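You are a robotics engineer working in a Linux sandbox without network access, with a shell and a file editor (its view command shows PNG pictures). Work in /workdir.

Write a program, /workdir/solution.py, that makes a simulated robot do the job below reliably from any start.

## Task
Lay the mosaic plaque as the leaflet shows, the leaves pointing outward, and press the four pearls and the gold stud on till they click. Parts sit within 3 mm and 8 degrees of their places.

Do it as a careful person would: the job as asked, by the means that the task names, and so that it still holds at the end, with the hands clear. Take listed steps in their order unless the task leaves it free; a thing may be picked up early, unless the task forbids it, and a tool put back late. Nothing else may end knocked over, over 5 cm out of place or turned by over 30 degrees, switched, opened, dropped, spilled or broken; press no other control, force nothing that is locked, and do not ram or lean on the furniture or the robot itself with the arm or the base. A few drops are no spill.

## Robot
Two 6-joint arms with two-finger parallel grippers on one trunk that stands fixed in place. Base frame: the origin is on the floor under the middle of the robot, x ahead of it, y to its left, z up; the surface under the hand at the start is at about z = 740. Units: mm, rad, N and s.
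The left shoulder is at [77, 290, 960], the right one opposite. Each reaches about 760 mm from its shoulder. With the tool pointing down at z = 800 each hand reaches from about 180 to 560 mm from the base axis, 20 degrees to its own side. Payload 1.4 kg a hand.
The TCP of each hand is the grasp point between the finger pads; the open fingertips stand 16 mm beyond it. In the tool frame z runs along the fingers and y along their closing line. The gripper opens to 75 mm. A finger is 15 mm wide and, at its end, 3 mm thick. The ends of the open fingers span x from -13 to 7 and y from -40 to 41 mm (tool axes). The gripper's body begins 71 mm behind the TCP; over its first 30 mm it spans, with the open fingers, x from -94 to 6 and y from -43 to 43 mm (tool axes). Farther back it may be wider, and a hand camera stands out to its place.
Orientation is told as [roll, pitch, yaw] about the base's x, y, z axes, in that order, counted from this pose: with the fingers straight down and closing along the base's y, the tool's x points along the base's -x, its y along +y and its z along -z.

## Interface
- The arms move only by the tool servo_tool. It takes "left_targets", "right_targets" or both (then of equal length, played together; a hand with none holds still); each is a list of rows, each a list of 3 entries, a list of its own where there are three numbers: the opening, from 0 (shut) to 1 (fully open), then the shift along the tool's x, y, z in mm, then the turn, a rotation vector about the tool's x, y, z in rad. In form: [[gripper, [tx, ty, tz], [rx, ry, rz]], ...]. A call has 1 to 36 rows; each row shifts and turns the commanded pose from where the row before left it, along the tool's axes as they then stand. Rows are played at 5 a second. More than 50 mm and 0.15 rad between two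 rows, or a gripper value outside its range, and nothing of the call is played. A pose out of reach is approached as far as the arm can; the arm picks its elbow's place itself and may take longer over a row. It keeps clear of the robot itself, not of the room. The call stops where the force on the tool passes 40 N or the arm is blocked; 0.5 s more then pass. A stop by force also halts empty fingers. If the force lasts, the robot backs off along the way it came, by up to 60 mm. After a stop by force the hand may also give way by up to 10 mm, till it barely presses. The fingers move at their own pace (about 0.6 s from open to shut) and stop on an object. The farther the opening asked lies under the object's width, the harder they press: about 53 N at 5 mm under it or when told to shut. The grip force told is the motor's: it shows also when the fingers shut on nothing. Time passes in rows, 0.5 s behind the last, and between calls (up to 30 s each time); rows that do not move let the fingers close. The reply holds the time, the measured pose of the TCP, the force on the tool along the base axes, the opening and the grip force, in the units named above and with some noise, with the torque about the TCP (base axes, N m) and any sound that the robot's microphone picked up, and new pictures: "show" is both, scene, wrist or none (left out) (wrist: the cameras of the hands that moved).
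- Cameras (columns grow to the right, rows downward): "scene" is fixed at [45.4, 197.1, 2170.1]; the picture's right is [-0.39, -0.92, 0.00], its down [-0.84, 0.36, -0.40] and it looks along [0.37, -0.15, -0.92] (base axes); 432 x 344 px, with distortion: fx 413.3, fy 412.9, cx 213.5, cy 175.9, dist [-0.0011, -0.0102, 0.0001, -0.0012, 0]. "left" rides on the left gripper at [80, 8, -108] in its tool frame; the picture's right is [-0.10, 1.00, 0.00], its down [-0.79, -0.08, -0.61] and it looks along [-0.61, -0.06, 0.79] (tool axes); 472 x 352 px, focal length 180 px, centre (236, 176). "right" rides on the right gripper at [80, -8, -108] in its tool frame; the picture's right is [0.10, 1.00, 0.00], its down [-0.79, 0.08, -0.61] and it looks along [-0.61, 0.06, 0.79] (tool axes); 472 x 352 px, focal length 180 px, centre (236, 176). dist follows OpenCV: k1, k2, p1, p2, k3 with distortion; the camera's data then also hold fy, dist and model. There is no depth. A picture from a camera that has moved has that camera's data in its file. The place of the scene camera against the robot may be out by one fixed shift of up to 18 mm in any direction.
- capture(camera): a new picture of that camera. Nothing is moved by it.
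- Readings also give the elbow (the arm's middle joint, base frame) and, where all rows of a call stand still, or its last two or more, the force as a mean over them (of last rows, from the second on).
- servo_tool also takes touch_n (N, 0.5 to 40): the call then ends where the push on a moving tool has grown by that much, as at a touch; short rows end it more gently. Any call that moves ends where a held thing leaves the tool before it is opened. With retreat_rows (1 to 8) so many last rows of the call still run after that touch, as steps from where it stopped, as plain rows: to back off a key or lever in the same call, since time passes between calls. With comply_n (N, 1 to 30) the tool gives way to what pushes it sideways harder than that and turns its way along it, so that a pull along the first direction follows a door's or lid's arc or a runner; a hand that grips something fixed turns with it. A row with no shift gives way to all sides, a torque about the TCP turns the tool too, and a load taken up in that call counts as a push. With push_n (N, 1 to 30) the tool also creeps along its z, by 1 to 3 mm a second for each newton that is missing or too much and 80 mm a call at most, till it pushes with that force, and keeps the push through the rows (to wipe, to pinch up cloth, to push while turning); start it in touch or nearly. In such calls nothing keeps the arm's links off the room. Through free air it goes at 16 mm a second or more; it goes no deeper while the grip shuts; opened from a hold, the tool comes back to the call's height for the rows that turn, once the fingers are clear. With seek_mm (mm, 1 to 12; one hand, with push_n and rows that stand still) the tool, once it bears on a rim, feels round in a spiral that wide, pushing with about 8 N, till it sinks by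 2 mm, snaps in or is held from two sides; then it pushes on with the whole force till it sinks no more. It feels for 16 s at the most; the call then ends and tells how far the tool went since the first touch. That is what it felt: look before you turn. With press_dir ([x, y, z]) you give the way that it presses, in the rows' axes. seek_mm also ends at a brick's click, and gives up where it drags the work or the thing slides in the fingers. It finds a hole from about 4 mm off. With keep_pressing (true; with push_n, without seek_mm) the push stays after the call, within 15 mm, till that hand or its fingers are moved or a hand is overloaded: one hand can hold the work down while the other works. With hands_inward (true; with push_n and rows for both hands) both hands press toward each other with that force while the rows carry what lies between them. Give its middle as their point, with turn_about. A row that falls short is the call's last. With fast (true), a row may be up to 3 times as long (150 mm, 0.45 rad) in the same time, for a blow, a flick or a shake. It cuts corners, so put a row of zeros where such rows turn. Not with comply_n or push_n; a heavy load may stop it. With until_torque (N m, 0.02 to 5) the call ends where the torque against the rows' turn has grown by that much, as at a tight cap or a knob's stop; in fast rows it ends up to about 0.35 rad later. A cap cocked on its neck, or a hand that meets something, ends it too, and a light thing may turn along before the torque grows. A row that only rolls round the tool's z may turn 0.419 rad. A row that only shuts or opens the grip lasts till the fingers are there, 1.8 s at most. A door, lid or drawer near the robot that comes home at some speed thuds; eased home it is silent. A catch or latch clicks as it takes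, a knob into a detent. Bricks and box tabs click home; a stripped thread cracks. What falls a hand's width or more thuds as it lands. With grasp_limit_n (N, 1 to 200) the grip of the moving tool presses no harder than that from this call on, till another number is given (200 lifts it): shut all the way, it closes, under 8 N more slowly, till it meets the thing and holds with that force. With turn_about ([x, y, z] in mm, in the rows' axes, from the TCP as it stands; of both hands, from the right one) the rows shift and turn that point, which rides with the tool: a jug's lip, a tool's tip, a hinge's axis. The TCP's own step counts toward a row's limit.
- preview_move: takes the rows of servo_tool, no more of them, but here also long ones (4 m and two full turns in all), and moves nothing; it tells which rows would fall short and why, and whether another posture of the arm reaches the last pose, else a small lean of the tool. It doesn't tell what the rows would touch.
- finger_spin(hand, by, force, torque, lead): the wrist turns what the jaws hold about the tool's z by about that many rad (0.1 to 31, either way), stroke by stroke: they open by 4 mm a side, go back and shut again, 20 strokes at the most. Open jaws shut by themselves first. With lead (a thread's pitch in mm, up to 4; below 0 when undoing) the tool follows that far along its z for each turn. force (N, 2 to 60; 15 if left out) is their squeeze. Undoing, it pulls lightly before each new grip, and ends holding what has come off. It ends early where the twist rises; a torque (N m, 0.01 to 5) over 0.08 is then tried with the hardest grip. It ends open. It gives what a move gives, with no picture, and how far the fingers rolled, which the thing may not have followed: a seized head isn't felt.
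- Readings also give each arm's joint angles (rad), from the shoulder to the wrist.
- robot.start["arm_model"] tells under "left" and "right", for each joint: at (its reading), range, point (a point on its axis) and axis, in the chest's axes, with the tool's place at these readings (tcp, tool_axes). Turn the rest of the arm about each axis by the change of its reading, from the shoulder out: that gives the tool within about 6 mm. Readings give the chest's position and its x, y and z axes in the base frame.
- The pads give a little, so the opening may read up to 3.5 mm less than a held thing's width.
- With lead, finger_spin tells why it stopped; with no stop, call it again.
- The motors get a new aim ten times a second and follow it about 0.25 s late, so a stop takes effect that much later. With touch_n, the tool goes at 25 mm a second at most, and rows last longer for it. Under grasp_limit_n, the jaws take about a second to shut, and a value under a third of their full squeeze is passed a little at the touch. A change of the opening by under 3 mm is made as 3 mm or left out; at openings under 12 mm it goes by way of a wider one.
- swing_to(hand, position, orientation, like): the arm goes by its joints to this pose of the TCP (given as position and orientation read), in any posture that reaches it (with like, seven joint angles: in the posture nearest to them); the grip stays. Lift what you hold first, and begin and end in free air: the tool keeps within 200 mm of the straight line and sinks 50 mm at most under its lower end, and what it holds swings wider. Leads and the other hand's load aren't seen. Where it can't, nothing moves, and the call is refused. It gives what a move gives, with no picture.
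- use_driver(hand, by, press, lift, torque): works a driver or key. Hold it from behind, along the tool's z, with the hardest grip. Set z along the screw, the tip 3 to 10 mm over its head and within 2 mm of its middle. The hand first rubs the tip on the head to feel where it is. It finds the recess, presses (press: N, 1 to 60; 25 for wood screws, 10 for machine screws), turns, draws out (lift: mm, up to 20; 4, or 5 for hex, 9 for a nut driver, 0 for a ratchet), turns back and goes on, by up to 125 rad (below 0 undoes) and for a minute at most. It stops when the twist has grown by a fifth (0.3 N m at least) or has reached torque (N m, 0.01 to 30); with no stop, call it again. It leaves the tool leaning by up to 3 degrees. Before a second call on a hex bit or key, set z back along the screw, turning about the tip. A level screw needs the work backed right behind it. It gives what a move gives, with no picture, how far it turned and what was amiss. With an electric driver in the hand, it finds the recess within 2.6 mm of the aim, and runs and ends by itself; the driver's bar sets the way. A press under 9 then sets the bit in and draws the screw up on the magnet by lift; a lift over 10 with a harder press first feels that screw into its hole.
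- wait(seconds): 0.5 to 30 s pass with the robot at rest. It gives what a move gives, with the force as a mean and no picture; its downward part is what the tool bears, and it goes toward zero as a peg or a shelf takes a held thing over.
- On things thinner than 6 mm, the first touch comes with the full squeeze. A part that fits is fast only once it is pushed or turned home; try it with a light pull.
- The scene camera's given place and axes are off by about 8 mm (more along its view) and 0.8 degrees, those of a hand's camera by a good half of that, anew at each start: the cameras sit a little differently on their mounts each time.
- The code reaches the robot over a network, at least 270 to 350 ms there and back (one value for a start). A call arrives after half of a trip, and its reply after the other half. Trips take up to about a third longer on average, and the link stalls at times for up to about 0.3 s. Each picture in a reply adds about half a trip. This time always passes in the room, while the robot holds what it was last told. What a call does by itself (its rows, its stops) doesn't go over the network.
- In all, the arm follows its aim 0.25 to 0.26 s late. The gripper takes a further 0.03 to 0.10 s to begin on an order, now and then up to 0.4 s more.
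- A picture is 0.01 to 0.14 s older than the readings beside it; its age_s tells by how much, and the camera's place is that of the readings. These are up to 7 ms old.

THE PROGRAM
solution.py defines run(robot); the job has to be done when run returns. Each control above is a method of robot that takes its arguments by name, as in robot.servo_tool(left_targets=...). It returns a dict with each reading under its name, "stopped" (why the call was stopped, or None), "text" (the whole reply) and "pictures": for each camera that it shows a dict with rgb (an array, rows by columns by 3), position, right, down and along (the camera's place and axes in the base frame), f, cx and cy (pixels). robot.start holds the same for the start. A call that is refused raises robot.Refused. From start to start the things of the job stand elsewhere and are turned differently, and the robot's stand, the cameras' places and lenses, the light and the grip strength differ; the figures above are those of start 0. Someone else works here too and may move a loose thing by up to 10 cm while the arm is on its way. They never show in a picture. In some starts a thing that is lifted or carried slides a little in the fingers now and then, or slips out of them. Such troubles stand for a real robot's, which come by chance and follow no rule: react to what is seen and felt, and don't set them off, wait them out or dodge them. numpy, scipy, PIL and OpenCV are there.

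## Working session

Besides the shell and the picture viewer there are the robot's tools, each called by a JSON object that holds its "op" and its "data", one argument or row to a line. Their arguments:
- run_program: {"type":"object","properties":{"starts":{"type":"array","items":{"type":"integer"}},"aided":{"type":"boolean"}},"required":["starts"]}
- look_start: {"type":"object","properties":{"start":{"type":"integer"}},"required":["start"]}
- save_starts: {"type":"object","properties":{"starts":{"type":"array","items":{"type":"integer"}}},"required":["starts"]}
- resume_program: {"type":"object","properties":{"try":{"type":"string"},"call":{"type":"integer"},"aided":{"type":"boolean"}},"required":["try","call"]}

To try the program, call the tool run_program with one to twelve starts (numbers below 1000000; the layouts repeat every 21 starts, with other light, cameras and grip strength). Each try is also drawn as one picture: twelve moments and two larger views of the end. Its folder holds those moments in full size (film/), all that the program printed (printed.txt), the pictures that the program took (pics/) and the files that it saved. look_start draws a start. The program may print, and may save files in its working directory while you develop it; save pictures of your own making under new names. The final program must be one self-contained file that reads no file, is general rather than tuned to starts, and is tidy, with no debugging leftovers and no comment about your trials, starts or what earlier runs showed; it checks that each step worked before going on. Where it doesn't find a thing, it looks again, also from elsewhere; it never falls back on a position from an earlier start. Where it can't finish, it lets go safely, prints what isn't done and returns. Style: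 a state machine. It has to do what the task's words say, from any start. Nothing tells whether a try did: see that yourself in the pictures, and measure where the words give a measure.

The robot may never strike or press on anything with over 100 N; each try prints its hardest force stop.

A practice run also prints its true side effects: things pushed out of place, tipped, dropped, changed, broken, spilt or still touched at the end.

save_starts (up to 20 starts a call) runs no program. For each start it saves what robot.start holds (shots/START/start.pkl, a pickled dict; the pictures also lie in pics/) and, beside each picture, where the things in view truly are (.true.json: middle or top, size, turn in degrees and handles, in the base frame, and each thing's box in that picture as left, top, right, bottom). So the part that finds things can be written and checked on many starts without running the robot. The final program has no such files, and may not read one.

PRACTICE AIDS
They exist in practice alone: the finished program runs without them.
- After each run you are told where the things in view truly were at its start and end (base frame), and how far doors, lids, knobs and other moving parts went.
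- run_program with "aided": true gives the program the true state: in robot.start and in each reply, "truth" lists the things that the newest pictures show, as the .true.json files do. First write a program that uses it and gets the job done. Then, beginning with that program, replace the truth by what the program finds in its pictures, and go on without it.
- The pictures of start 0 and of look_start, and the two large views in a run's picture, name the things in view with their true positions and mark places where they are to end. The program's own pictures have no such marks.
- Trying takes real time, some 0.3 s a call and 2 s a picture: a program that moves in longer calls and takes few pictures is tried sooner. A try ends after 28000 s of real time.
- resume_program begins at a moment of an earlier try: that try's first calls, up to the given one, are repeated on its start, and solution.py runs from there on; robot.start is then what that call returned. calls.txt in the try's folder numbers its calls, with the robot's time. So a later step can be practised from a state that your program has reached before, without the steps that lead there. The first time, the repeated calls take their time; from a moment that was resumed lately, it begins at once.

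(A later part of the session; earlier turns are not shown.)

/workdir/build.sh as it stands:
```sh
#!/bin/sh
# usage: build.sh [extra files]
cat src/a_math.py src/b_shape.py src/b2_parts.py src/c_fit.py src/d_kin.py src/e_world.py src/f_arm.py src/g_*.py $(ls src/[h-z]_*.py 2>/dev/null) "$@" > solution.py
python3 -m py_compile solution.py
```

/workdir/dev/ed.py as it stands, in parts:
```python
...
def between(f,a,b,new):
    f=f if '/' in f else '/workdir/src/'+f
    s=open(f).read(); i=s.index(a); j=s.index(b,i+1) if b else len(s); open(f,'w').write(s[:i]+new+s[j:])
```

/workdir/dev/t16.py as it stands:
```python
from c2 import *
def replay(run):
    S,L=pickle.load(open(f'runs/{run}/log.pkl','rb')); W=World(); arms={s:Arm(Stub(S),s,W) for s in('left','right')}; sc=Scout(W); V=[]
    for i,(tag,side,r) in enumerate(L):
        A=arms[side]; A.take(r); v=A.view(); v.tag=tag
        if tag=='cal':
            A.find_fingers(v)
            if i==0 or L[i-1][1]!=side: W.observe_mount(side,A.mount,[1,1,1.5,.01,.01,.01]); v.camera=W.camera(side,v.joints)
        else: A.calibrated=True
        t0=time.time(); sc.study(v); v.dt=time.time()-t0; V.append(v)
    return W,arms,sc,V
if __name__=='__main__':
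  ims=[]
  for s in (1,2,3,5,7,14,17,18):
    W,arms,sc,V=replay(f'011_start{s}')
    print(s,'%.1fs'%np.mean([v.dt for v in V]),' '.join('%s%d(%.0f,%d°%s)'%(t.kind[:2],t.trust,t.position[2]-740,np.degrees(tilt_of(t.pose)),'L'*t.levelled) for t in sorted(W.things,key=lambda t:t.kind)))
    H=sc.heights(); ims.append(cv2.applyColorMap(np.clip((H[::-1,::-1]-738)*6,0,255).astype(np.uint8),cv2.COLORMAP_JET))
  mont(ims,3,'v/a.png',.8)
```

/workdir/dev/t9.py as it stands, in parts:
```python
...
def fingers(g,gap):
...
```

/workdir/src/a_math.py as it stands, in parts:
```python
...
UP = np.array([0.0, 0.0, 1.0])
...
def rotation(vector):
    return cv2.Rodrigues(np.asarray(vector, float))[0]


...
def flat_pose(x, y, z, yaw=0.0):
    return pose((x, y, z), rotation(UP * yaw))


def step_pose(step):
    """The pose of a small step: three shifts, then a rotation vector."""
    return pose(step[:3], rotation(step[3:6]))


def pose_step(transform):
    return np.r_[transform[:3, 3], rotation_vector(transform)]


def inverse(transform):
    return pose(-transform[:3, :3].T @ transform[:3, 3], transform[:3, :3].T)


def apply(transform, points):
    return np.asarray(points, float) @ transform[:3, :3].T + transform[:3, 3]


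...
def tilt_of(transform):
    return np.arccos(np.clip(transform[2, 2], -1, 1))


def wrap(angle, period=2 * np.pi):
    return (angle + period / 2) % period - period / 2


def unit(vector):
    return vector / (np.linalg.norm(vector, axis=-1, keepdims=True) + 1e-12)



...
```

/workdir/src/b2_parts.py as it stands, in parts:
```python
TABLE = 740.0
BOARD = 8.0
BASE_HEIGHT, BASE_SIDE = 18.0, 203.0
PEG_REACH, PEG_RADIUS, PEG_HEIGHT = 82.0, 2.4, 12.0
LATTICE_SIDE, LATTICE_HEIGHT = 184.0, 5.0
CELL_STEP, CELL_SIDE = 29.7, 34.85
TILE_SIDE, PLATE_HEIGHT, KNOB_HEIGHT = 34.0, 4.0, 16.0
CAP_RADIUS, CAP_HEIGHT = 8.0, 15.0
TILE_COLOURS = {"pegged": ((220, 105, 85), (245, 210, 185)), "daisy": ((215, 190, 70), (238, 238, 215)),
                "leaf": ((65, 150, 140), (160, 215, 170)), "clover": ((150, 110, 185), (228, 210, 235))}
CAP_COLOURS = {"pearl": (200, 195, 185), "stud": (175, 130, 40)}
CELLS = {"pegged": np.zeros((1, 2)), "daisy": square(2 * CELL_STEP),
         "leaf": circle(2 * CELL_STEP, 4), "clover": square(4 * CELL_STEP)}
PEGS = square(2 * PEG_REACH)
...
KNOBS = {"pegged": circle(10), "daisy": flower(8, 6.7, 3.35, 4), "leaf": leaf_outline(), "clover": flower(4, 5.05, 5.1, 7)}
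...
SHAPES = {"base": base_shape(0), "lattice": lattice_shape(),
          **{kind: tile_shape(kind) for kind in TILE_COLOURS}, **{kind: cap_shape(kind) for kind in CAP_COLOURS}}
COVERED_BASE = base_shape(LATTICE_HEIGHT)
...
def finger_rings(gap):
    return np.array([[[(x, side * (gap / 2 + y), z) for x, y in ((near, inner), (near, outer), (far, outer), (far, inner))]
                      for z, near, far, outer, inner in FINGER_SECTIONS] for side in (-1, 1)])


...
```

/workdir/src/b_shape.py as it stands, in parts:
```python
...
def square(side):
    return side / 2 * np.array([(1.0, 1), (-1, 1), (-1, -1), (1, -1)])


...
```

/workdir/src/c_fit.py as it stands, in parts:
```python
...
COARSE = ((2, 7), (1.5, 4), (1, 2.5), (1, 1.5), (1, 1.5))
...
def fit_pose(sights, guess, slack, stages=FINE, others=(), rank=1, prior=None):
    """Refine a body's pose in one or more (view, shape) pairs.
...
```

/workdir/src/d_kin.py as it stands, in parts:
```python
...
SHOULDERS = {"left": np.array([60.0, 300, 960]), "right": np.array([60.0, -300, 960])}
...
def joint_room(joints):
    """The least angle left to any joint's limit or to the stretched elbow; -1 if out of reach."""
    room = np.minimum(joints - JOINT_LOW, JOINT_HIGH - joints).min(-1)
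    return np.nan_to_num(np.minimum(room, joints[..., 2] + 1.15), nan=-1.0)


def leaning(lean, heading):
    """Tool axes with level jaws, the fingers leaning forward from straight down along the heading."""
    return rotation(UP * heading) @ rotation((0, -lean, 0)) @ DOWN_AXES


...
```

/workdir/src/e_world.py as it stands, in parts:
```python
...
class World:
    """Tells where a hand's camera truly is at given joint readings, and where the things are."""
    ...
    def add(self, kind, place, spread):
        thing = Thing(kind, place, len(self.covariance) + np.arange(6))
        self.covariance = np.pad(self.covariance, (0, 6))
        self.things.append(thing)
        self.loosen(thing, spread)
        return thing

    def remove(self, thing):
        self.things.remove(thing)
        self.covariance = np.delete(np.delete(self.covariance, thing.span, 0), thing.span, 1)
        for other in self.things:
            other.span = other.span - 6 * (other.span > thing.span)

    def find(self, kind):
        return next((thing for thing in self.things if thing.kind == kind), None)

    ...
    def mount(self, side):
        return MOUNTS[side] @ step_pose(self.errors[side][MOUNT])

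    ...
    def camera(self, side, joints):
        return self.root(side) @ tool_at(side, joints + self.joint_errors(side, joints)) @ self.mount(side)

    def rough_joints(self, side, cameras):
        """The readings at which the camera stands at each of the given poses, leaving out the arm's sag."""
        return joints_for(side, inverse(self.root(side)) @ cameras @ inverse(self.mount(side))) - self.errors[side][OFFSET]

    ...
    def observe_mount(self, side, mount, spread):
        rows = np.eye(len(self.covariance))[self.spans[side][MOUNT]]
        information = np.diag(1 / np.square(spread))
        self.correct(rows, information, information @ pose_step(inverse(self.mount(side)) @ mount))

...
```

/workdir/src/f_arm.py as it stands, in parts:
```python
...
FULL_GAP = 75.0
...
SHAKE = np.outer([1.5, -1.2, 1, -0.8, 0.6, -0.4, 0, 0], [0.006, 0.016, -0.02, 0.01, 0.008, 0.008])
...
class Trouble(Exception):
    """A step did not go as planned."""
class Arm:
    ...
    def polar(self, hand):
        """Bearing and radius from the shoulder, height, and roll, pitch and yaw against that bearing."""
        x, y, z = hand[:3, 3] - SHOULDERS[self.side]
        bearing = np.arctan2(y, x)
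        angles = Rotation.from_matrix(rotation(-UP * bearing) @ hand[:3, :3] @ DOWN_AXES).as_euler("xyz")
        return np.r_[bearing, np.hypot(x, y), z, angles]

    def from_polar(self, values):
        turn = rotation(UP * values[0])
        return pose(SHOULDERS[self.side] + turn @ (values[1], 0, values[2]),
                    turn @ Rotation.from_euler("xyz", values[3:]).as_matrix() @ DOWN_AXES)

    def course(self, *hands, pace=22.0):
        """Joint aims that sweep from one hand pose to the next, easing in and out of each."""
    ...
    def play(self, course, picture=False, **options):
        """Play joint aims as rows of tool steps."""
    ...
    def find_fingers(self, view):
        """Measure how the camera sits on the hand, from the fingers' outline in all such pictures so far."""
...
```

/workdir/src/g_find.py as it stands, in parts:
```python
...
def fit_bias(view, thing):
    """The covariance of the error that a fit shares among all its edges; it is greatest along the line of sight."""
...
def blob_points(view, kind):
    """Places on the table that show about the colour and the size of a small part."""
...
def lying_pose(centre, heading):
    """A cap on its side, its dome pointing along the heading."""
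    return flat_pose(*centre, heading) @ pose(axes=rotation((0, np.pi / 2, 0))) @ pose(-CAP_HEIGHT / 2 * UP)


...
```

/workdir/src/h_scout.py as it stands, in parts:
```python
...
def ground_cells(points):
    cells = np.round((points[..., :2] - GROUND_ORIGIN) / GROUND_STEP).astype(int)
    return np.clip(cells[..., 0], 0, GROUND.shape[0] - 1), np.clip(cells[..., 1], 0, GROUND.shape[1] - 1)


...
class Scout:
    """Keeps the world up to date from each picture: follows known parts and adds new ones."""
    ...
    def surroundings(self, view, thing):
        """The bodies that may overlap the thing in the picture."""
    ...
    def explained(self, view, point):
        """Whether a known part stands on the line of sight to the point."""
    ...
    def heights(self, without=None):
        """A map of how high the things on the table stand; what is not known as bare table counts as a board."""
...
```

View /workdir/v/a.png

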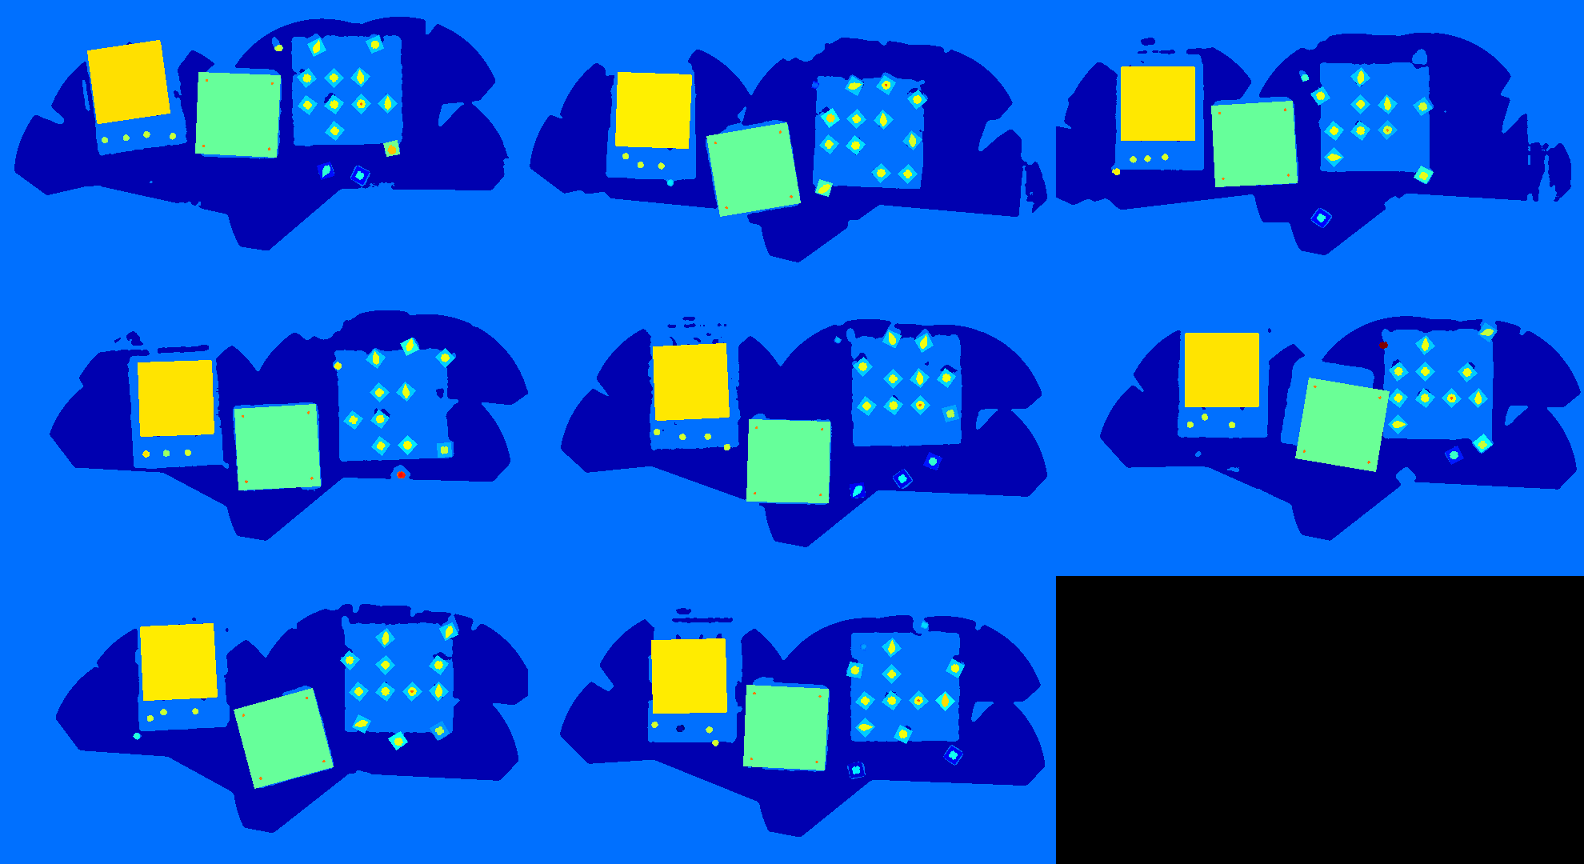

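```bash
cd /workdir && cat > src/i_plan.py <<'EOF'


# ---------------------------------------------------------------------------
# Choosing grasps, and places on the table where a part can be grasped anew
# ---------------------------------------------------------------------------

PINCH = np.array([1.0, 0, 12])
TIP_LENGTH, TIP_HALF_WIDTH = 4.0, 5.4
LEANS = np.radians([-24, -12, 0, 8, 16, 23, 29, 34, 38, 41])
HEADINGS = np.arange(32) * np.pi / 16
GRASP_ROOM = 14.0
LEAST_RADIUS = 318.0
CAMERA_HULL = 27 * unit(np.array([(0, 0, -1.0), (1, 0, -1), (-1, 0, -1), (0, 1, -1), (0, -1, -1)]))
REGRASP_COST = 3.0
SPOTS = np.array([(x, y) for x in (250, 300, 350, 400) for y in range(-300, 301, 50)], float)


def pinch(lean, heading, floor, point=(0, 0)):
    """The hand's pose that pinches above the point, with the fingers' lowest corner at the floor."""
    depth = TIP_LENGTH * np.cos(lean) + TIP_HALF_WIDTH * abs(np.sin(lean))
    return pose((*point, floor + depth), leaning(lean, heading)) @ pose(-PINCH)


class Grasps:
    """Hand poses in a part's axes, each with its width and with how far the part is from sitting square in the jaws."""

    def __init__(self, entries):
        self.hands, self.widths, self.skews, self.costs = (np.array(column) for column in zip(*entries))


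def knob_skew(kind, heading):
    first, period = {"pegged": (heading, 1), "daisy": (np.pi / 8, np.pi / 4),
                     "clover": (np.pi / 4, np.pi / 2), "leaf": (0, np.pi)}[kind]
    return abs(wrap(heading - first, period))


def grasps_for(kind):
    if kind == "lattice":
        return Grasps((pinch(lean, heading, -3, -back * CELL_STEP * np.sqrt(2) * np.array([np.cos(heading), np.sin(heading)])),
                       2 * np.sqrt(2) * CELL_STEP - CELL_SIDE, 0, 2 * back)
                      for lean in LEANS[2:] for heading in HEADINGS[4::8] for back in (0, 1))
    if kind in TILE_COLOURS:
        return Grasps((pinch(lean, heading, PLATE_HEIGHT + 3), 2 * np.abs(KNOBS[kind] @ (-np.sin(heading), np.cos(heading))).max(),
                       knob_skew(kind, heading), 3 * knob_skew(kind, heading) + (lean < 0))
                      for lean in LEANS[1:] for heading in HEADINGS)
    upright = [(pinch(lean, 0, 2), 2 * CAP_RADIUS, 0, lean < 0) for lean in LEANS[1:]]
    lying = inverse(lying_pose((0, 0, CAP_RADIUS), 0))
    return Grasps(upright + [(lying @ pinch(lean, heading, 2, (-1, 0)), 2 * CAP_RADIUS + 3 * abs(np.sin(2 * heading)),
                              1, 3 * abs(wrap(heading, np.pi))) for lean in LEANS for heading in HEADINGS[::2]])


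GRASPS = {kind: grasps_for(kind) for kind in SHAPES if kind != "base"}


def spins(place, angles):
    return np.array([place @ flat_pose(0, 0, 0, angle) for angle in angles])


def like_poses(kind, place):
    """The poses of a loose part from which its grasps are counted."""
    if kind not in CAP_COLOURS:
        return place[None]
    if tilt_of(place) < np.pi / 4:
        return spins(place, HEADINGS)
    return spins(place, [np.arctan2(-place[2, 1], -place[2, 0])])


def stations(kind):
    """Poses at which a part may be let go over a spot, and by how much it then has to tip to stand."""
    if kind in TILE_COLOURS:
        poses = spins(np.eye(4), HEADINGS[::2] if kind == "leaf" else HEADINGS[:8:2])
        return poses, np.zeros(len(poses))
    tips = np.repeat(np.radians([0, -12, 12, -24, 24]), 16)
    poses = [flat_pose(0, 0, CAP_RADIUS * abs(np.sin(tip)), yaw) @ pose(axes=rotation((0, tip, 0)))
             for tip, yaw in zip(tips, np.tile(HEADINGS[::2], 5))]
    return np.array(poses + [lying_pose((0, 0, CAP_RADIUS), yaw) for yaw in HEADINGS[::2]]), np.r_[np.abs(tips), np.zeros(16)]


def hand_points(arm, hands, opening):
    """Points on the fingertips and under the camera, for one hand pose or many."""
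    local = np.r_[finger_rings(opening)[:, :3].reshape(-1, 3), [arm.mount[:3, 3]]]
    points = local @ np.swapaxes(hands[..., :3, :3], -1, -2) + hands[..., None, :3, 3]
    return np.concatenate([points[..., :-1, :], points[..., -1:, :] + CAMERA_HULL], -2)


class Planner:
    """Finds the cheapest way to get a part of one kind onto one of its open seats."""

    def __init__(self, arms, scout, kind, seats):
        self.arms, self.scout, self.kind = list(arms), scout, kind
        self.grasps = GRASPS[kind]
        self.heights = self.blurred_heights()
        self.seats = [seat for seat in seats for _ in seat.turns]
        self.turns = np.concatenate([seat.turns for seat in seats])
        self.goals = np.concatenate([spins(seat.pose, seat.turns) for seat in seats])
        self.values = np.array([seat.delay for seat in self.seats])
        self.onward = self.strains(self.goals) + self.values[:, None] + 20 * self.grasps.skews
        self.onward = self.onward.min(1)
        if kind != "lattice":
            self.add_stations()

    def blurred_heights(self, without=None):
        return cv2.dilate(self.scout.heights(without), np.ones((3, 3), np.uint8))

    def strain(self, arm, hands, heights):
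        """How awkward each hand pose is for the arm; infinite where it is out of reach."""
        costs = np.full(hands.shape[:-2], np.inf)
        radius = np.linalg.norm(hands[..., :2, 3] - SHOULDERS[arm.side][:2], axis=-1)
        usable = (hands[..., 2, 2] < -0.68) & (np.abs(hands[..., 2, 1]) < 0.5) & (radius > LEAST_RADIUS)
        hands = hands[usable]
        joints = arm.world.rough_joints(arm.side, hands @ arm.mount)
        room = joint_room(joints)
        points = hand_points(arm, hands, self.grasps.widths.min() + GRASP_ROOM)
        squeeze = np.clip(1 - (points[..., 2] - heights[ground_cells(points)]).min(-1), 0, None)
        cost = ((np.arccos(np.minimum(-hands[:, 2, 2], 1)) / 0.55) ** 4 + (hands[:, 2, 1] / 0.25) ** 2 + 2 * squeeze
                + (np.clip(0.3 - room, 0, None) / 0.18) ** 2 + (joints[:, 5] / 2) ** 2)
        costs[usable] = np.where(room > 0.02, cost, np.inf)
        return costs

    def strains(self, places, heights=None):
        """The strain for each arm, place and grasp."""
        hands = places[:, None] @ self.grasps.hands
        return np.array([self.strain(arm, hands, self.heights if heights is None else heights) for arm in self.arms])

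    def add_stations(self):
        free = cv2.distanceTransform((self.heights <= TABLE).astype(np.uint8), cv2.DIST_L2, 3) * GROUND_STEP
        crowding = np.clip(55 - free[ground_cells(SPOTS)], 0, None) / 10
        radii = np.array([np.linalg.norm(SPOTS - SHOULDERS[arm.side][:2], axis=1) for arm in self.arms])
        chosen = np.argsort(crowding + np.abs(radii - 400).max(0) / 60)[:6]
        chosen = chosen[crowding[chosen] < 2.8]
        if not len(chosen):
            return
        local, tips = stations(self.kind)
        places = np.concatenate([pose((*spot, TABLE)) @ local for spot in SPOTS[chosen]])
        strains = self.strains(places)
        standing = np.array([tilt_of(place) < 1 for place in local]) & (self.kind in CAP_COLOURS)
        for _ in range(2):
            values = (strains + self.grasps.costs + self.onward[:, None]).min((0, 2)).reshape(len(chosen), -1)
            if standing.any():
                values[:, standing] = values[:, standing & (tips == 0)].min(1, keepdims=True)
            values = (values + REGRASP_COST + 3 * tips + crowding[chosen, None]).ravel()
            self.onward = np.minimum(self.onward, (strains + values[:, None]).min(1))
        self.goals, self.values = np.concatenate([self.goals, places]), np.r_[self.values, values]

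    def pick(self, thing):
        """The cost, the arm, the hand's pose in the part's axes and the width of the best grasp."""
        places = like_poses(thing.kind, thing.pose)
        costs = self.strains(places, self.blurred_heights(thing)) + self.grasps.costs + self.onward[:, None]
        arm, place, grasp = np.unravel_index(np.argmin(costs), costs.shape)
        return (costs.min(), self.arms[arm], inverse(thing.pose) @ places[place] @ self.grasps.hands[grasp],
                self.grasps.widths[grasp])

    def put(self, arm):
        """The cost and the best goal for the part in hand: a seat and a turn on it, or else a pose on the table."""
        costs = self.strain(arm, self.goals @ inverse(arm.load.grip), self.heights) + self.values
        costs[:len(self.seats)] += 20 * arm.load.skew
        best = int(np.argmin(costs))
        if best < len(self.seats):
            return costs[best], self.seats[best], self.turns[best]
        return costs[best], None, self.goals[best]
EOF
cat > src/j_job.py <<'EOF'


# ---------------------------------------------------------------------------
# The job
# ---------------------------------------------------------------------------

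ORDER = ("lattice", "pearl", "pegged", "daisy", "leaf", "clover", "stud")
PARKING = {"left": pose((300, 430, 930), leaning(0, 0)), "right": pose((300, -430, 930), leaning(0, 0))}
SURVEY = {"left": ((560, 340), (440, 460), (420, 300), (290, 330), (290, 130)),
          "right": ((280, -20), (290, -200), (330, -370), (470, -350), (470, -120), (610, -60), (630, -210), (620, -370))}
# Finger gap, distance, swing and lean of the looks at the base that calibrate an arm.
CALIBRATION = ((75, 330, 0, 0.1), (30, 270, 0.7, 0.1), (60, 260, -0.7, 0.35), (20, 230, 0, 0.55), (45, 260, 0, -0.1))


class Seat:
    """A place of the plaque, given on the part that carries it."""

    def __init__(self, world, kind, carrier, position, turns):
        self.world, self.kind, self.carrier = world, kind, carrier
        self.offset, self.turns = pose(position), np.array(turns)
        self.filled = self.done = False
        self.delay = 0.0

    @property
    def pose(self):
        return self.world.find(self.carrier).pose @ self.offset


def all_seats(world):
    quarters = HEADINGS[::8]
    seats = [Seat(world, "lattice", "base", (0, 0, 0), quarters)]
    seats += [Seat(world, "pearl", "base", (*peg, LATTICE_HEIGHT), HEADINGS) for peg in PEGS]
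    seats += [Seat(world, kind, "lattice", (x, y, 0), [np.arctan2(y, x)] if kind == "leaf" else quarters)
              for kind, cells in CELLS.items() for x, y in cells]
    return seats + [Seat(world, "stud", "pegged", (0, 0, KNOB_HEIGHT), HEADINGS)]


class Load(Thing):
    """A part in the fingers; grip is its pose in the hand's axes."""

    def __init__(self, kind, grip):
        super().__init__(kind, grip)
        self.grip = self.taken = grip
        self.skew = 0.0


def raised(place, height):
    return pose(UP * height) @ place


def viewpoint(arm, point, distance, swing, lean):
    """The reachable hand pose that comes nearest to the wished view of a point."""
    bearing = np.arctan2(*(point - SHOULDERS[arm.side])[1::-1])
    options = np.array([(distance * far, swing + off, tilt) for far in (1, 1.15, 1.35, 1.6)
                        for off in (0, -0.3, 0.3, -0.6, 0.6, -1, 1) for tilt in np.radians(np.arange(-30, 46, 5))])
    hands = []
    for far, off, tilt in options:
        axes = leaning(tilt, bearing + off)
        hands.append(pose(point - axes @ (arm.mount[:3, :3] @ unit(np.array([0, -0.33, 1])) * far + arm.mount[:3, 3]), axes))
    hands = np.array(hands)
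    costs = np.abs(options - (distance, swing, lean)) @ (0.008, 1, 1)
    radius = np.linalg.norm(hands[:, :2, 3] - SHOULDERS[arm.side][:2], axis=1)
    costs[(arm.room(hands) < 0.1) | (radius < LEAST_RADIUS) | (hands[:, 2, 3] < point[2] + 45)] = np.inf
    if np.isinf(costs.min()):
        raise Trouble(f"the {arm.side} arm has no view of {point.round()}")
    return hands[np.argmin(costs)]


class Job:
    """The state machine: each state is a method that returns the next one."""

    def __init__(self, robot):
        self.world = World()
        self.scout = Scout(self.world)
        self.arms = {side: Arm(robot, side, self.world) for side in SHOULDERS}
        self.seats = all_seats(self.world)
        self.arm = self.arms["right"]
        self.thing = self.seat = None

    def run(self, state=None):
        state = state or self.calibrate
        while state:
            try:
                state = state()
            except Trouble as trouble:
                print(trouble)
                state = self.recover

    # Moving and looking

    def use(self, arm):
        if arm is not self.arm:
            self.travel(PARKING[self.arm.side], picture=False, settle=False)
            self.arm = arm

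    def lowest(self, hand):
        low = hand_points(self.arm, hand, self.arm.gap)[:, 2].min()
        load = self.arm.load
        return min(low, apply(hand @ load.grip, load.shape.vertices)[:, 2].min()) if load else low

    def travel(self, goal, picture=True, settle=True):
        """Go to a hand pose by way of a height that clears what stands in between."""
        arm, start = self.arm, self.arm.hand
        ends = arm.polar(start), arm.polar(goal)
        way = np.array([arm.from_polar(values) for values in np.linspace(*ends, 30)])
        width = 45 + (arm.load.shape.radius if arm.load else 0)
        swept = np.zeros(GROUND.shape[:2], np.uint8)
        for points in (way[:, :3, 3], (way @ arm.mount)[:, :3, 3]):
            cv2.polylines(swept, [np.int32(ground_cells(points)).T[:, ::-1]], False, 1, int(2 * width / GROUND_STEP))
        ceiling = self.scout.heights()[swept > 0].max() + (14 if arm.calibrated else 60)
        above = [raised(hand, ceiling - self.lowest(hand)) for hand in (start, goal) if self.lowest(hand) < ceiling - 3]
        return arm.move(*above, goal, picture=picture, settle=settle)

    def study(self, view, focus=None):
        if self.arm.load:
            self.check_load(view)
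        self.scout.study(view, focus)
        return view

    def look(self, point, distance=230, swing=0.0, lean=0.1, focus=None):
        return self.study(self.travel(viewpoint(self.arm, point, distance, swing, lean)), focus)

    def check_load(self, view):
        """Measure how the part sits in the fingers."""
        arm, load = self.arm, self.arm.load
        hand = view.camera @ inverse(arm.mount)
        load.pose = hand @ load.grip
        to_part = np.kron(np.eye(2), load.taken[:3, :3].T)
        turn = 0.02 if load.kind == "lattice" else 0.05
        doubt = to_part @ np.diag(np.square([1.0, 0.6, 0.8, turn / 2, turn, turn])) @ to_part.T
        others = [(shape, place, 1) for shape, place, _ in self.scout.surroundings(view, load)]
        fit = fit_pose([(view, load.shape)], load.pose, 4 * doubt, COARSE, others, 2, hand @ load.taken)
        load.fit = fit
        if fit.score < LEAST_SCORE[load.kind] - 0.1:
            return False
        soften = np.linalg.inv(np.eye(6) + fit.information @ fit_bias(view, load))
        away = pose_step(inverse(hand @ load.taken) @ fit.pose)
        load.grip = load.taken @ step_pose(np.linalg.solve(soften @ fit.information + np.linalg.inv(doubt),
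                                                           soften @ (fit.information @ away + fit.pull)))
        return True

    def servo(self, goal, tolerance, tries, focus):
        """Move and look till the hand stands at the pose that goal() gives; the tolerance is in mm."""
        for _ in range(tries):
            self.study(self.arm.move(goal(), picture=True), focus)
            error = pose_step(inverse(goal()) @ self.arm.hand)
            lever = self.arm.load.shape.radius if self.arm.load else 20
            if max(np.linalg.norm(error[:3]), lever * np.linalg.norm(error[3:]) / 1.5) < tolerance:
                return True
        return False

    def open_seats(self):
        kind = next((kind for kind in ORDER for seat in self.seats if seat.kind == kind and not seat.done), None)
        return [seat for seat in self.seats if seat.kind == kind and not seat.done]

    def planner(self, kind):
        seats = [seat for seat in self.seats if seat.kind == kind and not seat.filled]
        for seat in seats:
            seat.delay = (700 - seat.pose[0, 3]) / 200
        return Planner(self.arms.values(), self.scout, kind, seats)

    # States

    def calibrate(self):
        """Each arm learns its errors from a few looks at the base, and then looks over its side of the table."""
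        for arm in self.arms.values():
            self.use(arm)
            for gap, distance, swing, lean in CALIBRATION:
                base = self.world.find("base")
                point = base.position if base else np.array([450, 100, TABLE + BASE_HEIGHT])
                arm.opening = gap
                view = self.travel(viewpoint(arm, point, distance, swing, lean))
                arm.find_fingers(view)
                if len(arm.finger_views) == 1:
                    self.world.observe_mount(arm.side, arm.mount, (1, 1, 1.5, 0.01, 0.01, 0.01))
                    view.camera = self.world.camera(arm.side, view.joints)
                self.study(view)
            arm.calibrated, arm.opening = True, FULL_GAP
            for point in SURVEY[arm.side]:
                self.look(np.r_[point, TABLE + BOARD])
        return self.choose

    def choose(self):
        seats = self.open_seats()
        if not seats:
            return self.finish
        loose = [thing for thing in self.world.things if thing.kind == seats[0].kind and not thing.placed]
        if not loose:
            return self.search
        planner = self.planner(seats[0].kind)
        plans = [planner.pick(thing) for thing in loose]
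        best = int(np.argmin([plan[0] - thing.trust for plan, thing in zip(plans, loose)]))
        cost, arm, self.grasp_pose, self.width = plans[best]
        if np.isinf(cost):
            raise Trouble(f"no grasp for the {seats[0].kind}")
        self.thing = loose[best]
        self.use(arm)
        return self.approach

    def approach(self):
        arm, thing = self.arm, self.thing
        arm.opening = min(self.width + GRASP_ROOM, FULL_GAP)
        view = self.study(self.travel(raised(thing.pose @ self.grasp_pose, 40)), thing)
        if thing.last_view is not view:
            if thing in self.world.things:
                self.world.remove(thing)
            return self.choose
        return self.grasp

    def grasp(self):
        arm, thing = self.arm, self.thing
        self.servo(lambda: thing.pose @ self.grasp_pose, 1.3, 3, thing)
        grip = inverse(arm.hand) @ thing.pose
        arm.grip(0)
        if thing in self.world.things:
            self.world.remove(thing)
        if arm.gap < self.width - 8:
            raise Trouble("the grasp missed")
        pinched = apply(grip @ self.grasp_pose, PINCH)
        arm.load = Load(thing.kind, pose((0, -pinched[1], 0)) @ grip)
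        self.study(arm.move(raised(arm.hand, 20), picture=True))
        return self.carry

    def carry(self):
        arm = self.arm
        cost, self.seat, goal = self.planner(arm.load.kind).put(arm)
        if self.seat is None:
            self.station = goal
            return self.set_down
        self.turn = goal
        self.study(self.travel(self.seated(30)))
        return self.insert

    def seated(self, height=0.0):
        """The hand's pose at which its load is this far above the seat."""
        return self.seat.pose @ flat_pose(0, 0, height, self.turn) @ inverse(self.arm.load.grip)

    def insert(self):
        return None

    def set_down(self):
        return None

    def search(self):
        return None

    def recover(self):
        return None

    def finish(self):
        return None


def run(robot):
    Job(robot).run()
EOF
cat > dev/hooks.py <<'EOF'


# ---- development hooks ----
import pickle, time, traceback, base64, zlib, io
np.set_printoptions(precision=2, suppress=True, linewidth=200)
LOG = dict(calls=[], notes=[], views=[], states=[])
class Spy:
    def __init__(s, robot): s.robot, s.start, s.Refused = robot, robot.start, robot.Refused; LOG['start'] = robot.start
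    def __getattr__(s, name):
        def call(**kw):
            try: r = getattr(s.robot, name)(**kw)
            except s.Refused as e: LOG['calls'].append((name, kw, str(e))); raise
            LOG['calls'].append((name, kw, r))
            if r.get('stopped') or 'click' in r.get('text', '') or 'thud' in r.get('text', ''): note('!', r.get('stopped'), [l for l in r['text'].split('\n') if 'click' in l or 'thud' in l])
            return r
        return call
def note(*a):
    LOG['notes'].append('%d ' % len(LOG['calls']) + ' '.join('%.2f' % x if isinstance(x, float) else str(x) for x in a))
def dump_job(job):
    class P(pickle.Pickler):
        def persistent_id(s, o):
            if isinstance(o, Spy): return 'robot'
            if isinstance(o, View): return 'none'
            if isinstance(o, Shape): return next((k for k in SHAPES if SHAPES[k] is o), 'covered' if o is COVERED_BASE else 'none')
            if isinstance(o, type) and o.__name__ in globals() and globals()[o.__name__] is o and o.__module__ == __name__: return 'class ' + o.__name__
            if isinstance(o, dict) and 'text' in o: return 'reply'
    b = io.BytesIO(); P(b).dump(job); return zlib.compress(b.getvalue())
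def load_job(data, robot):
    class U(pickle.Unpickler):
        def persistent_load(s, k):
            return globals()[k[6:]] if k.startswith('class ') else {'robot': robot, 'none': None, 'covered': COVERED_BASE, 'reply': robot.start, **SHAPES}[k]
    return U(io.BytesIO(zlib.decompress(data))).load()
_study = Job.study
def study(self, view, *a, **k):
    r = _study(self, view, *a, **k); arm = view.arm; load = arm.load
    LOG['views'].append(dict(call=len(LOG['calls']), side=arm.side, state=LOG['states'][-1][1], camera=view.camera, mount=arm.mount, gap=view.gap, tint=np.median(arm.tints[:12], 0),
        parts=[(t.kind, t.pose, t.last_view is view) for t in self.scout.parts()], load=load and (load.kind, load.grip, load.taken)))
    if load and hasattr(load, 'fit'): note('  load %.2f/%d' % (load.fit.score, load.fit.count), pose_step(inverse(load.taken) @ load.grip) * [1, 1, 1, 57, 57, 57])
    return r
Job.study = study
_move = Arm.move
def move(self, *hands, **k):
    self.wanted = hands[-1]; return _move(self, *hands, **k)
Arm.move = move
STOP_AT = None
def drive(self, state=None):
    state = state or self.calibrate
    while state:
        LOG['states'].append((len(LOG['calls']), state.__name__, dump_job(self) if state.__name__ in ('choose', 'insert', 'press') else None))
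        note('>', state.__name__, self.arm.side[0], self.thing and self.thing.kind, 't=%.0f' % self.arm.reply['t'])
        if STOP_AT and STOP_AT(self, state.__name__): break
        state = self.step(state)
def step(self, state):
    try: return state()
    except Trouble as trouble: note('TROUBLE', trouble); return self.recover
if not hasattr(Job, 'step'): Job.step = step
RESUME = None
def run(robot):
    t0 = time.process_time(); spy = Spy(robot)
    try:
        job = load_job(base64.b64decode(RESUME[1]), spy) if RESUME else Job(spy)
        drive(job, getattr(job, RESUME[0]) if RESUME else None)
    except Exception: note(traceback.format_exc()); print(traceback.format_exc()[-600:])
    print('calls %d views %d cpu %.0f' % (len(LOG['calls']), len(LOG['views']), time.process_time() - t0))
    pickle.dump(LOG, open('log.pkl', 'wb')); open('notes.txt', 'w').write('\n'.join(LOG['notes']) + '\n')
EOF
cat > exp/e5.py <<'EOF'

def insert(self):
    arm=self.arm
    for k in range(4):
        self.study(arm.move(self.seated(PEG_HEIGHT+3),picture=True)); e=pose_step(inverse(self.seat.pose@flat_pose(0,0,0,self.turn))@arm.hand@arm.load.grip); note('err',e*[1,1,1,1e3,1e3,1e3])
        if np.hypot(*e[:2])+116*abs(e[5])<1.0: break
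    c=arm.course(self.seated(3),pace=4); arm.play(c+list(c[-1]+SHAKE),picture=True); self.study(arm.view())
    e=pose_step(inverse(self.seat.pose@flat_pose(0,0,0,self.turn))@arm.hand@arm.load.grip); note('down',e*[1,1,1,1e3,1e3,1e3],arm.force)
    place=self.seat.pose@flat_pose(0,0,0,self.turn); arm.grip(60); arm.load=None
    t=self.world.add('lattice',place,(2,2,2,.02,.02,.02)); t.placed=True
    self.study(arm.move(raised(arm.hand,50),picture=True)); note('lattice',pose_step(inverse(self.seat.pose@flat_pose(0,0,0,self.turn))@t.pose)*[1,1,1,1e3,1e3,1e3])
    self.seat.filled=self.seat.done=True
    return self.capviews
def capviews(self):
    self.arm.opening=34
    for kind,side in (('pearl','left'),('stud','right')):
        self.use(self.arms[side]); self.arm.opening=34
        if side=='right':
            b=self.world.find('base').position; v=self.look(np.array([640,b[1]-140,748]),210); pts=[p for p in blob_points(v,'stud') if not self.scout.explained(v,p)] or [t.position for t in self.world.things if t.kind=='stud']
        else: pts=[t.position+[0,0,7] for t in self.world.things if t.kind==kind]
        for p in pts[:4]:
            for sw,lean in ((0,.1),(.6,.45))+((-.6,.3),)*(kind=='stud'):
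                try: self.look(p,165,sw,lean)
                except Trouble as e: note(e)
Job.insert=insert; Job.capviews=capviews
EOF
./build.sh dev/hooks.py exp/e5.py && cat > dev/t20.py <<'EOF'
from t16 import *
for s in (1,2,3,5,7,14,17,18):
    W,arms,sc,V=replay(f'011_start{s}'); J=Job.__new__(Job); J.world,J.scout,J.arms,J.seats=W,sc,arms,all_seats(W); row=''
    for kind in ORDER[:-1]:
        t0=time.time(); P=J.planner(kind)
        for t in W.things:
            if t.kind==kind:
                c,arm,G,w=P.pick(t); h=t.pose@G; arm.load=Load(kind,inverse(G)); c2,seat,goal=P.put(arm); arm.load=None
                row+=' %s:%s%.0f/%.0f%s'%(kind[:2],arm.side[0],c,np.degrees(np.arccos(-h[2,2])),'' if seat else '*')
        row+='(%.1fs)'%(time.time()-t0)
        if kind=='lattice': l=W.find('lattice'); l.pose=W.find('base').pose.copy(); l.placed=True
    print(s,row)
EOF
python3 dev/t20.py
```

```text
1  la:l10/23(0.0s) pe:l1/23 pe:l1/23 pe:l2/23 pe:l2/23(0.1s) pe:r2/23(0.0s) da:r2/23 da:r3/29 da:r1/16 da:r2/18(0.1s) le:r7/42 le:r4/0* le:r6/16 le:r4/16*(0.1s) cl:r1/16 cl:r1/8 cl:r1/8 cl:r7/7(0.1s)
2  la:l10/8(0.0s) pe:l1/8 pe:l1/8 pe:l1/8 pe:linf/14(0.1s) pe:r2/23(0.0s) da:r2/9 da:r2/16 da:r2/16 da:r2/17(0.1s) le:r9/29 le:r4/34 le:r5/16 le:r4/34(0.1s) cl:r2/23 cl:l1/16 cl:r2/0(0.1s)
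3  la:l10/16(0.0s) pe:l2/20 pe:l1/0 pe:l1/20 pe:l1/0(0.1s) pe:l3/30(0.0s) da:l2/23 da:l2/23 da:r3/31(0.1s) le:l1/0 le:r5/16* le:r8/30*(0.1s) cl:r2/23 cl:l1/16 cl:l7/7 cl:r5/38(0.1s)
5  la:l10/8(0.0s) pe:l1/8 pe:l3/0 pe:l1/17 pe:linf/58(0.0s)(0.0s) da:r1/0 da:r1/2 da:r2/23(0.0s) le:r5/27 le:r2/23 le:r1/8(0.0s) cl:r1/0 cl:r1/0 cl:r1/0 cl:r1/1(0.0s)
7  la:l10/16(0.0s) pe:l1/0 pe:l1/0 pe:l1/0 pe:l1/0(0.1s) pe:r2/8(0.0s) da:r3/29 da:r1/8 da:r6/9 da:r2/16(0.1s) le:r6/38 le:r5/34 le:l9/9 le:r2/16(0.1s) cl:r2/16 cl:r1/8 cl:r1/10 cl:l10/29(0.0s)
14  la:l11/23(0.0s) pe:l1/23 pe:l1/23 pe:l1/23(0.1s) pe:r1/8(0.0s) da:r2/23 da:r1/8 da:r4/8 da:r1/16(0.1s) le:r4/34 le:r2/0 le:r1/16 le:r12/39(0.1s) cl:r1/16 cl:r1/8 cl:r3/10(0.1s)
17  la:l11/16(0.0s) pe:l1/0 pe:l1/0 pe:l1/0 pe:l3/5(0.1s) pe:r1/0(0.0s) da:r2/23 da:r1/0 da:r1/15 da:r1/16(0.1s) le:r3/29 le:r2/8 le:r1/8 le:r5/35(0.1s) cl:r1/16 cl:r1/8 cl:r1/8(0.1s)
18  la:l10/16(0.0s) pe:l1/8 pe:l1/8 pe:l1/8 pe:l45/2 pe:linf/94(0.2s) pe:r1/16(0.0s) da:r2/23 da:r1/16 da:r1/16 da:r2/23(0.1s) le:r3/29 le:r2/0 le:r3/31(0.2s) cl:r1/16 cl:r1/16 cl:r11/16 cl:r8/0(0.1s)
```

{"op": "run_program", "data": {
  "starts": [1,2,3,14],
  "aided": true
}}

```text
start 1: the program ran to its end; ended at 45 s after 9 calls; force stops 0; side effects: none; picture: runs/012_start1/film.png
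truly, at the start (base frame, mm): plaque base middle [507.0, 74.0, 755.0], turned -93.0 degrees; mosaic lattice middle [593.0, 345.0, 762.0], turned -83.0 degrees; daisy tile middle [527.0, -167.0, 756.0], turned 7.0 degrees; daisy tile middle [415.0, -307.0, 753.0], turned 145.0 degrees; daisy tile middle [673.0, -270.0, 756.0], turned -114.0 degrees; daisy tile middle [593.0, -101.0, 756.0], turned -7.0 degrees; leaf tile middle [363.0, -144.0, 748.0], turned 61.0 degrees; leaf tile middle [527.0, -299.0, 756.0], turned -92.0 degrees; leaf tile middle [593.0, -233.0, 756.0], turned -85.0 degrees; leaf tile middle [669.0, -126.0, 756.0], turned -109.0 degrees; clover tile middle [461.0, -167.0, 756.0], turned -84.0 degrees; clover tile middle [350.0, -229.0, 748.0], turned 16.0 degrees; clover tile middle [527.0, -101.0, 756.0], turned -84.0 degrees; clover tile middle [593.0, -167.0, 756.0], turned 180.0 degrees; pegged tile middle [527.0, -233.0, 760.0], turned -91.0 degrees; corner pearl middle [447.0, 405.0, 755.0], turned -173.0 degrees
truly, at the end (base frame, mm): plaque base middle [507.0, 74.0, 755.0], turned -93.0 degrees; mosaic lattice middle [593.0, 345.0, 762.0], turned -83.0 degrees; daisy tile middle [527.0, -167.0, 756.0], turned 7.0 degrees; daisy tile middle [415.0, -307.0, 753.0], turned 145.0 degrees; daisy tile middle [673.0, -270.0, 756.0], turned -114.0 degrees; daisy tile middle [593.0, -101.0, 756.0], turned -7.0 degrees; leaf tile middle [363.0, -144.0, 748.0], turned 61.0 degrees; leaf tile middle [527.0, -299.0, 756.0], turned -92.0 degrees; leaf tile middle [593.0, -233.0, 756.0], turned -85.0 degrees; leaf tile middle [669.0, -126.0, 756.0], turned -109.0 degrees; clover tile middle [461.0, -167.0, 756.0], turned -84.0 degrees; clover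 tile middle [350.0, -229.0, 748.0], turned 16.0 degrees; clover tile middle [527.0, -101.0, 756.0], turned -84.0 degrees; clover tile middle [593.0, -167.0, 756.0], turned 180.0 degrees; corner pearl middle [447.0, 405.0, 755.0], turned -173.0 degrees; corner pearl middle [454.0, 354.0, 755.0], turned -173.0 degrees
calls 9 views 8 cpu 4

start 2: the program ran to its end; ended at 46 s after 9 calls; force stops 0; side effects: none; picture: runs/012_start2/film.png
truly, at the start (base frame, mm): plaque base middle [407.0, 136.0, 755.0], turned 102.0 degrees; mosaic lattice middle [545.0, 390.0, 762.0], turned -90.0 degrees; daisy tile middle [477.0, -117.0, 756.0], turned 7.0 degrees; daisy tile middle [411.0, -183.0, 756.0], turned 0.0 degrees; daisy tile middle [596.0, -265.0, 756.0], turned -4.0 degrees; daisy tile middle [543.0, -51.0, 756.0], turned -7.0 degrees; leaf tile middle [368.0, -43.0, 754.0], turned -149.0 degrees; leaf tile middle [493.0, -257.0, 756.0], turned -83.0 degrees; leaf tile middle [543.0, -183.0, 756.0], turned -85.0 degrees; leaf tile middle [624.0, -109.0, 756.0], turned -164.0 degrees; clover tile middle [275.0, -126.0, 748.0], turned -139.0 degrees; clover tile middle [411.0, -249.0, 756.0], turned -179.0 degrees; clover tile middle [477.0, -51.0, 756.0], turned -84.0 degrees; clover tile middle [543.0, -117.0, 756.0], turned 180.0 degrees; pegged tile middle [629.0, -187.0, 760.0], turned 104.0 degrees; corner pearl middle [428.0, 454.0, 755.0], turned -165.0 degrees
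truly, at the end (base frame, mm): plaque base middle [407.0, 136.0, 755.0], turned 102.0 degrees; mosaic lattice middle [545.0, 390.0, 762.0], turned -90.0 degrees; daisy tile middle [477.0, -117.0, 756.0], turned 7.0 degrees; daisy tile middle [411.0, -183.0, 756.0], turned 0.0 degrees; daisy tile middle [596.0, -265.0, 756.0], turned -4.0 degrees; daisy tile middle [543.0, -51.0, 756.0], turned -7.0 degrees; leaf tile middle [368.0, -43.0, 754.0], turned -149.0 degrees; leaf tile middle [543.0, -183.0, 756.0], turned -85.0 degrees; leaf tile middle [624.0, -109.0, 756.0], turned -164.0 degrees; clover tile middle [275.0, -126.0, 748.0], turned -139.0 degrees; clover tile middle [411.0, -249.0, 756.0], turned -179.0 degrees; clover tile middle [477.0, -51.0, 756.0], turned -84.0 degrees; clover tile middle [543.0, -117.0, 756.0], turned 180.0 degrees; pegged tile middle [629.0, -187.0, 760.0], turned 104.0 degrees; corner pearl middle [428.0, 454.0, 755.0], turned -165.0 degrees; corner pearl middle [408.0, 416.0, 755.0], turned 180.0 degrees
calls 9 views 8 cpu 4

start 3: the program ran to its end; ended at 46 s after 9 calls; force stops 0; side effects: none; picture: runs/012_start3/film.png
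truly, at the start (base frame, mm): plaque base middle [444.0, 200.0, 755.0], turned -87.0 degrees; mosaic lattice middle [545.0, 440.0, 762.0], turned -90.0 degrees; daisy tile middle [477.0, -67.0, 756.0], turned 7.0 degrees; daisy tile middle [293.0, -147.0, 748.0], turned 170.0 degrees; daisy tile middle [536.0, -221.0, 756.0], turned -9.0 degrees; daisy tile middle [564.0, 33.0, 756.0], turned -103.0 degrees; leaf tile middle [411.0, -1.0, 756.0], turned -178.0 degrees; leaf tile middle [651.0, -210.0, 754.0], turned -133.0 degrees; leaf tile middle [543.0, -133.0, 756.0], turned -85.0 degrees; leaf tile middle [609.0, -67.0, 756.0], turned -95.0 degrees; clover tile middle [261.0, 30.0, 748.0], turned 101.0 degrees; clover tile middle [366.0, -224.0, 754.0], turned -165.0 degrees; clover tile middle [477.0, -1.0, 756.0], turned -84.0 degrees; clover tile middle [543.0, -67.0, 756.0], turned 180.0 degrees; pegged tile middle [477.0, -133.0, 760.0], turned -91.0 degrees; corner pearl middle [406.0, 502.0, 755.0], turned 121.0 degrees
truly, at the end (base frame, mm): plaque base middle [444.0, 200.0, 755.0], turned -87.0 degrees; mosaic lattice middle [545.0, 440.0, 762.0], turned -90.0 degrees; daisy tile middle [477.0, -67.0, 756.0], turned 7.0 degrees; daisy tile middle [293.0, -147.0, 748.0], turned 170.0 degrees; daisy tile middle [536.0, -221.0, 756.0], turned -9.0 degrees; daisy tile middle [564.0, 33.0, 756.0], turned -103.0 degrees; leaf tile middle [411.0, -1.0, 756.0], turned -178.0 degrees; leaf tile middle [651.0, -210.0, 754.0], turned -133.0 degrees; leaf tile middle [543.0, -133.0, 756.0], turned -85.0 degrees; leaf tile middle [609.0, -67.0, 756.0], turned -95.0 degrees; clover tile middle [261.0, 30.0, 748.0], turned 101.0 degrees; clover tile middle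 [366.0, -224.0, 754.0], turned -165.0 degrees; clover tile middle [477.0, -1.0, 756.0], turned -84.0 degrees; clover tile middle [543.0, -67.0, 756.0], turned 180.0 degrees; pegged tile middle [477.0, -133.0, 760.0], turned -91.0 degrees; corner pearl middle [406.0, 502.0, 755.0], turned 121.0 degrees
calls 9 views 8 cpu 4

start 14: the program ran to its end; ended at 47 s after 9 calls; force stops 0; side effects: none; picture: runs/012_start14/film.png
truly, at the start (base frame, mm): plaque base middle [501.0, 28.0, 755.0], turned -8.0 degrees; mosaic lattice middle [595.0, 290.0, 762.0], turned -90.0 degrees; daisy tile middle [527.0, -217.0, 756.0], turned 7.0 degrees; daisy tile middle [386.0, -290.0, 748.0], turned -106.0 degrees; daisy tile middle [591.0, -321.0, 756.0], turned -3.0 degrees; daisy tile middle [593.0, -151.0, 756.0], turned -7.0 degrees; leaf tile middle [461.0, -151.0, 756.0], turned -178.0 degrees; leaf tile middle [527.0, -349.0, 756.0], turned -92.0 degrees; leaf tile middle [688.0, -370.0, 756.0], turned 12.0 degrees; leaf tile middle [659.0, -217.0, 756.0], turned -95.0 degrees; clover tile middle [332.0, -172.0, 748.0], turned 87.0 degrees; clover tile middle [413.0, -360.0, 753.0], turned 174.0 degrees; clover tile middle [527.0, -151.0, 756.0], turned -84.0 degrees; clover tile middle [593.0, -217.0, 756.0], turned 180.0 degrees; pegged tile middle [527.0, -283.0, 760.0], turned -91.0 degrees; corner pearl middle [458.0, 368.0, 755.0], turned 180.0 degrees
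truly, at the end (base frame, mm): plaque base middle [501.0, 28.0, 755.0], turned -8.0 degrees; mosaic lattice middle [595.0, 290.0, 762.0], turned -90.0 degrees; daisy tile middle [527.0, -217.0, 756.0], turned 7.0 degrees; daisy tile middle [386.0, -290.0, 748.0], turned -106.0 degrees; daisy tile middle [591.0, -321.0, 756.0], turned -3.0 degrees; daisy tile middle [593.0, -151.0, 756.0], turned -7.0 degrees; leaf tile middle [461.0, -151.0, 756.0], turned -178.0 degrees; leaf tile middle [527.0, -349.0, 756.0], turned -92.0 degrees; leaf tile middle [688.0, -370.0, 756.0], turned 12.0 degrees; leaf tile middle [659.0, -217.0, 756.0], turned -95.0 degrees; clover tile middle [332.0, -172.0, 748.0], turned 87.0 degrees; clover tile middle [413.0, -360.0, 753.0], turned 174.0 degrees; clover tile middle [527.0, -151.0, 756.0], turned -84.0 degrees; clover tile middle [593.0, -217.0, 756.0], turned 180.0 degrees; corner pearl middle [458.0, 368.0, 755.0], turned 180.0 degrees; corner pearl middle [477.0, 332.0, 755.0], turned 32.0 degrees
calls 9 views 8 cpu 3
```

```bash
cd /workdir && cat runs/012_start{1,2}/notes.txt; python3 -c "
import pickle;L=pickle.load(open('runs/012_start1/log.pkl','rb'));print(L['calls'][-1][2]['text'])"
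```

```text
0 > calibrate r None t=0
9 TROUBLE the left arm has no view of [290. 330. 748.]
9 > recover l None t=44
0 > calibrate r None t=0
9 TROUBLE the left arm has no view of [290. 330. 748.]
9 > recover l None t=46
t: 44.4
left_position: [394.0, 291.8, 860.5]
left_orientation: [0.054, 0.014, -0.021]
left_ft_force: [1.4, -1.6, -0.1]
left_moment: [-0.02, -0.03, 0.04]
left_finger_gap: 75.0
left_finger_force: 0.0
left_joint angles: [0.049, 0.501, 0.0, 1.682, 0.974, 1.625, 0.026]
left_elbow: [206.8, 293.0, 1191.9]
right_position: [302.0, -431.5, 934.6]
right_orientation: [-0.007, -0.007, 0.002]
right_ft_force: [-1.1, -0.7, 0.5]
right_moment: [0.0, 0.01, 0.02]
right_finger_gap: 75.0
right_finger_force: 0.1
right_joint angles: [-0.429, 0.169, 0.0, 1.822, 1.141, 1.574, -0.431]
right_elbow: [118.1, -327.0, 1220.0]
left joints allow a turn about the tool's z of: [2.094, -2.094]
chest position: [-0.1, -0.0, 960.0]
chest axes: [[1.0, 0.0, 0.0], [0.0, 1.0, 0.0], [0.0, 0.0, 1.0]]
```

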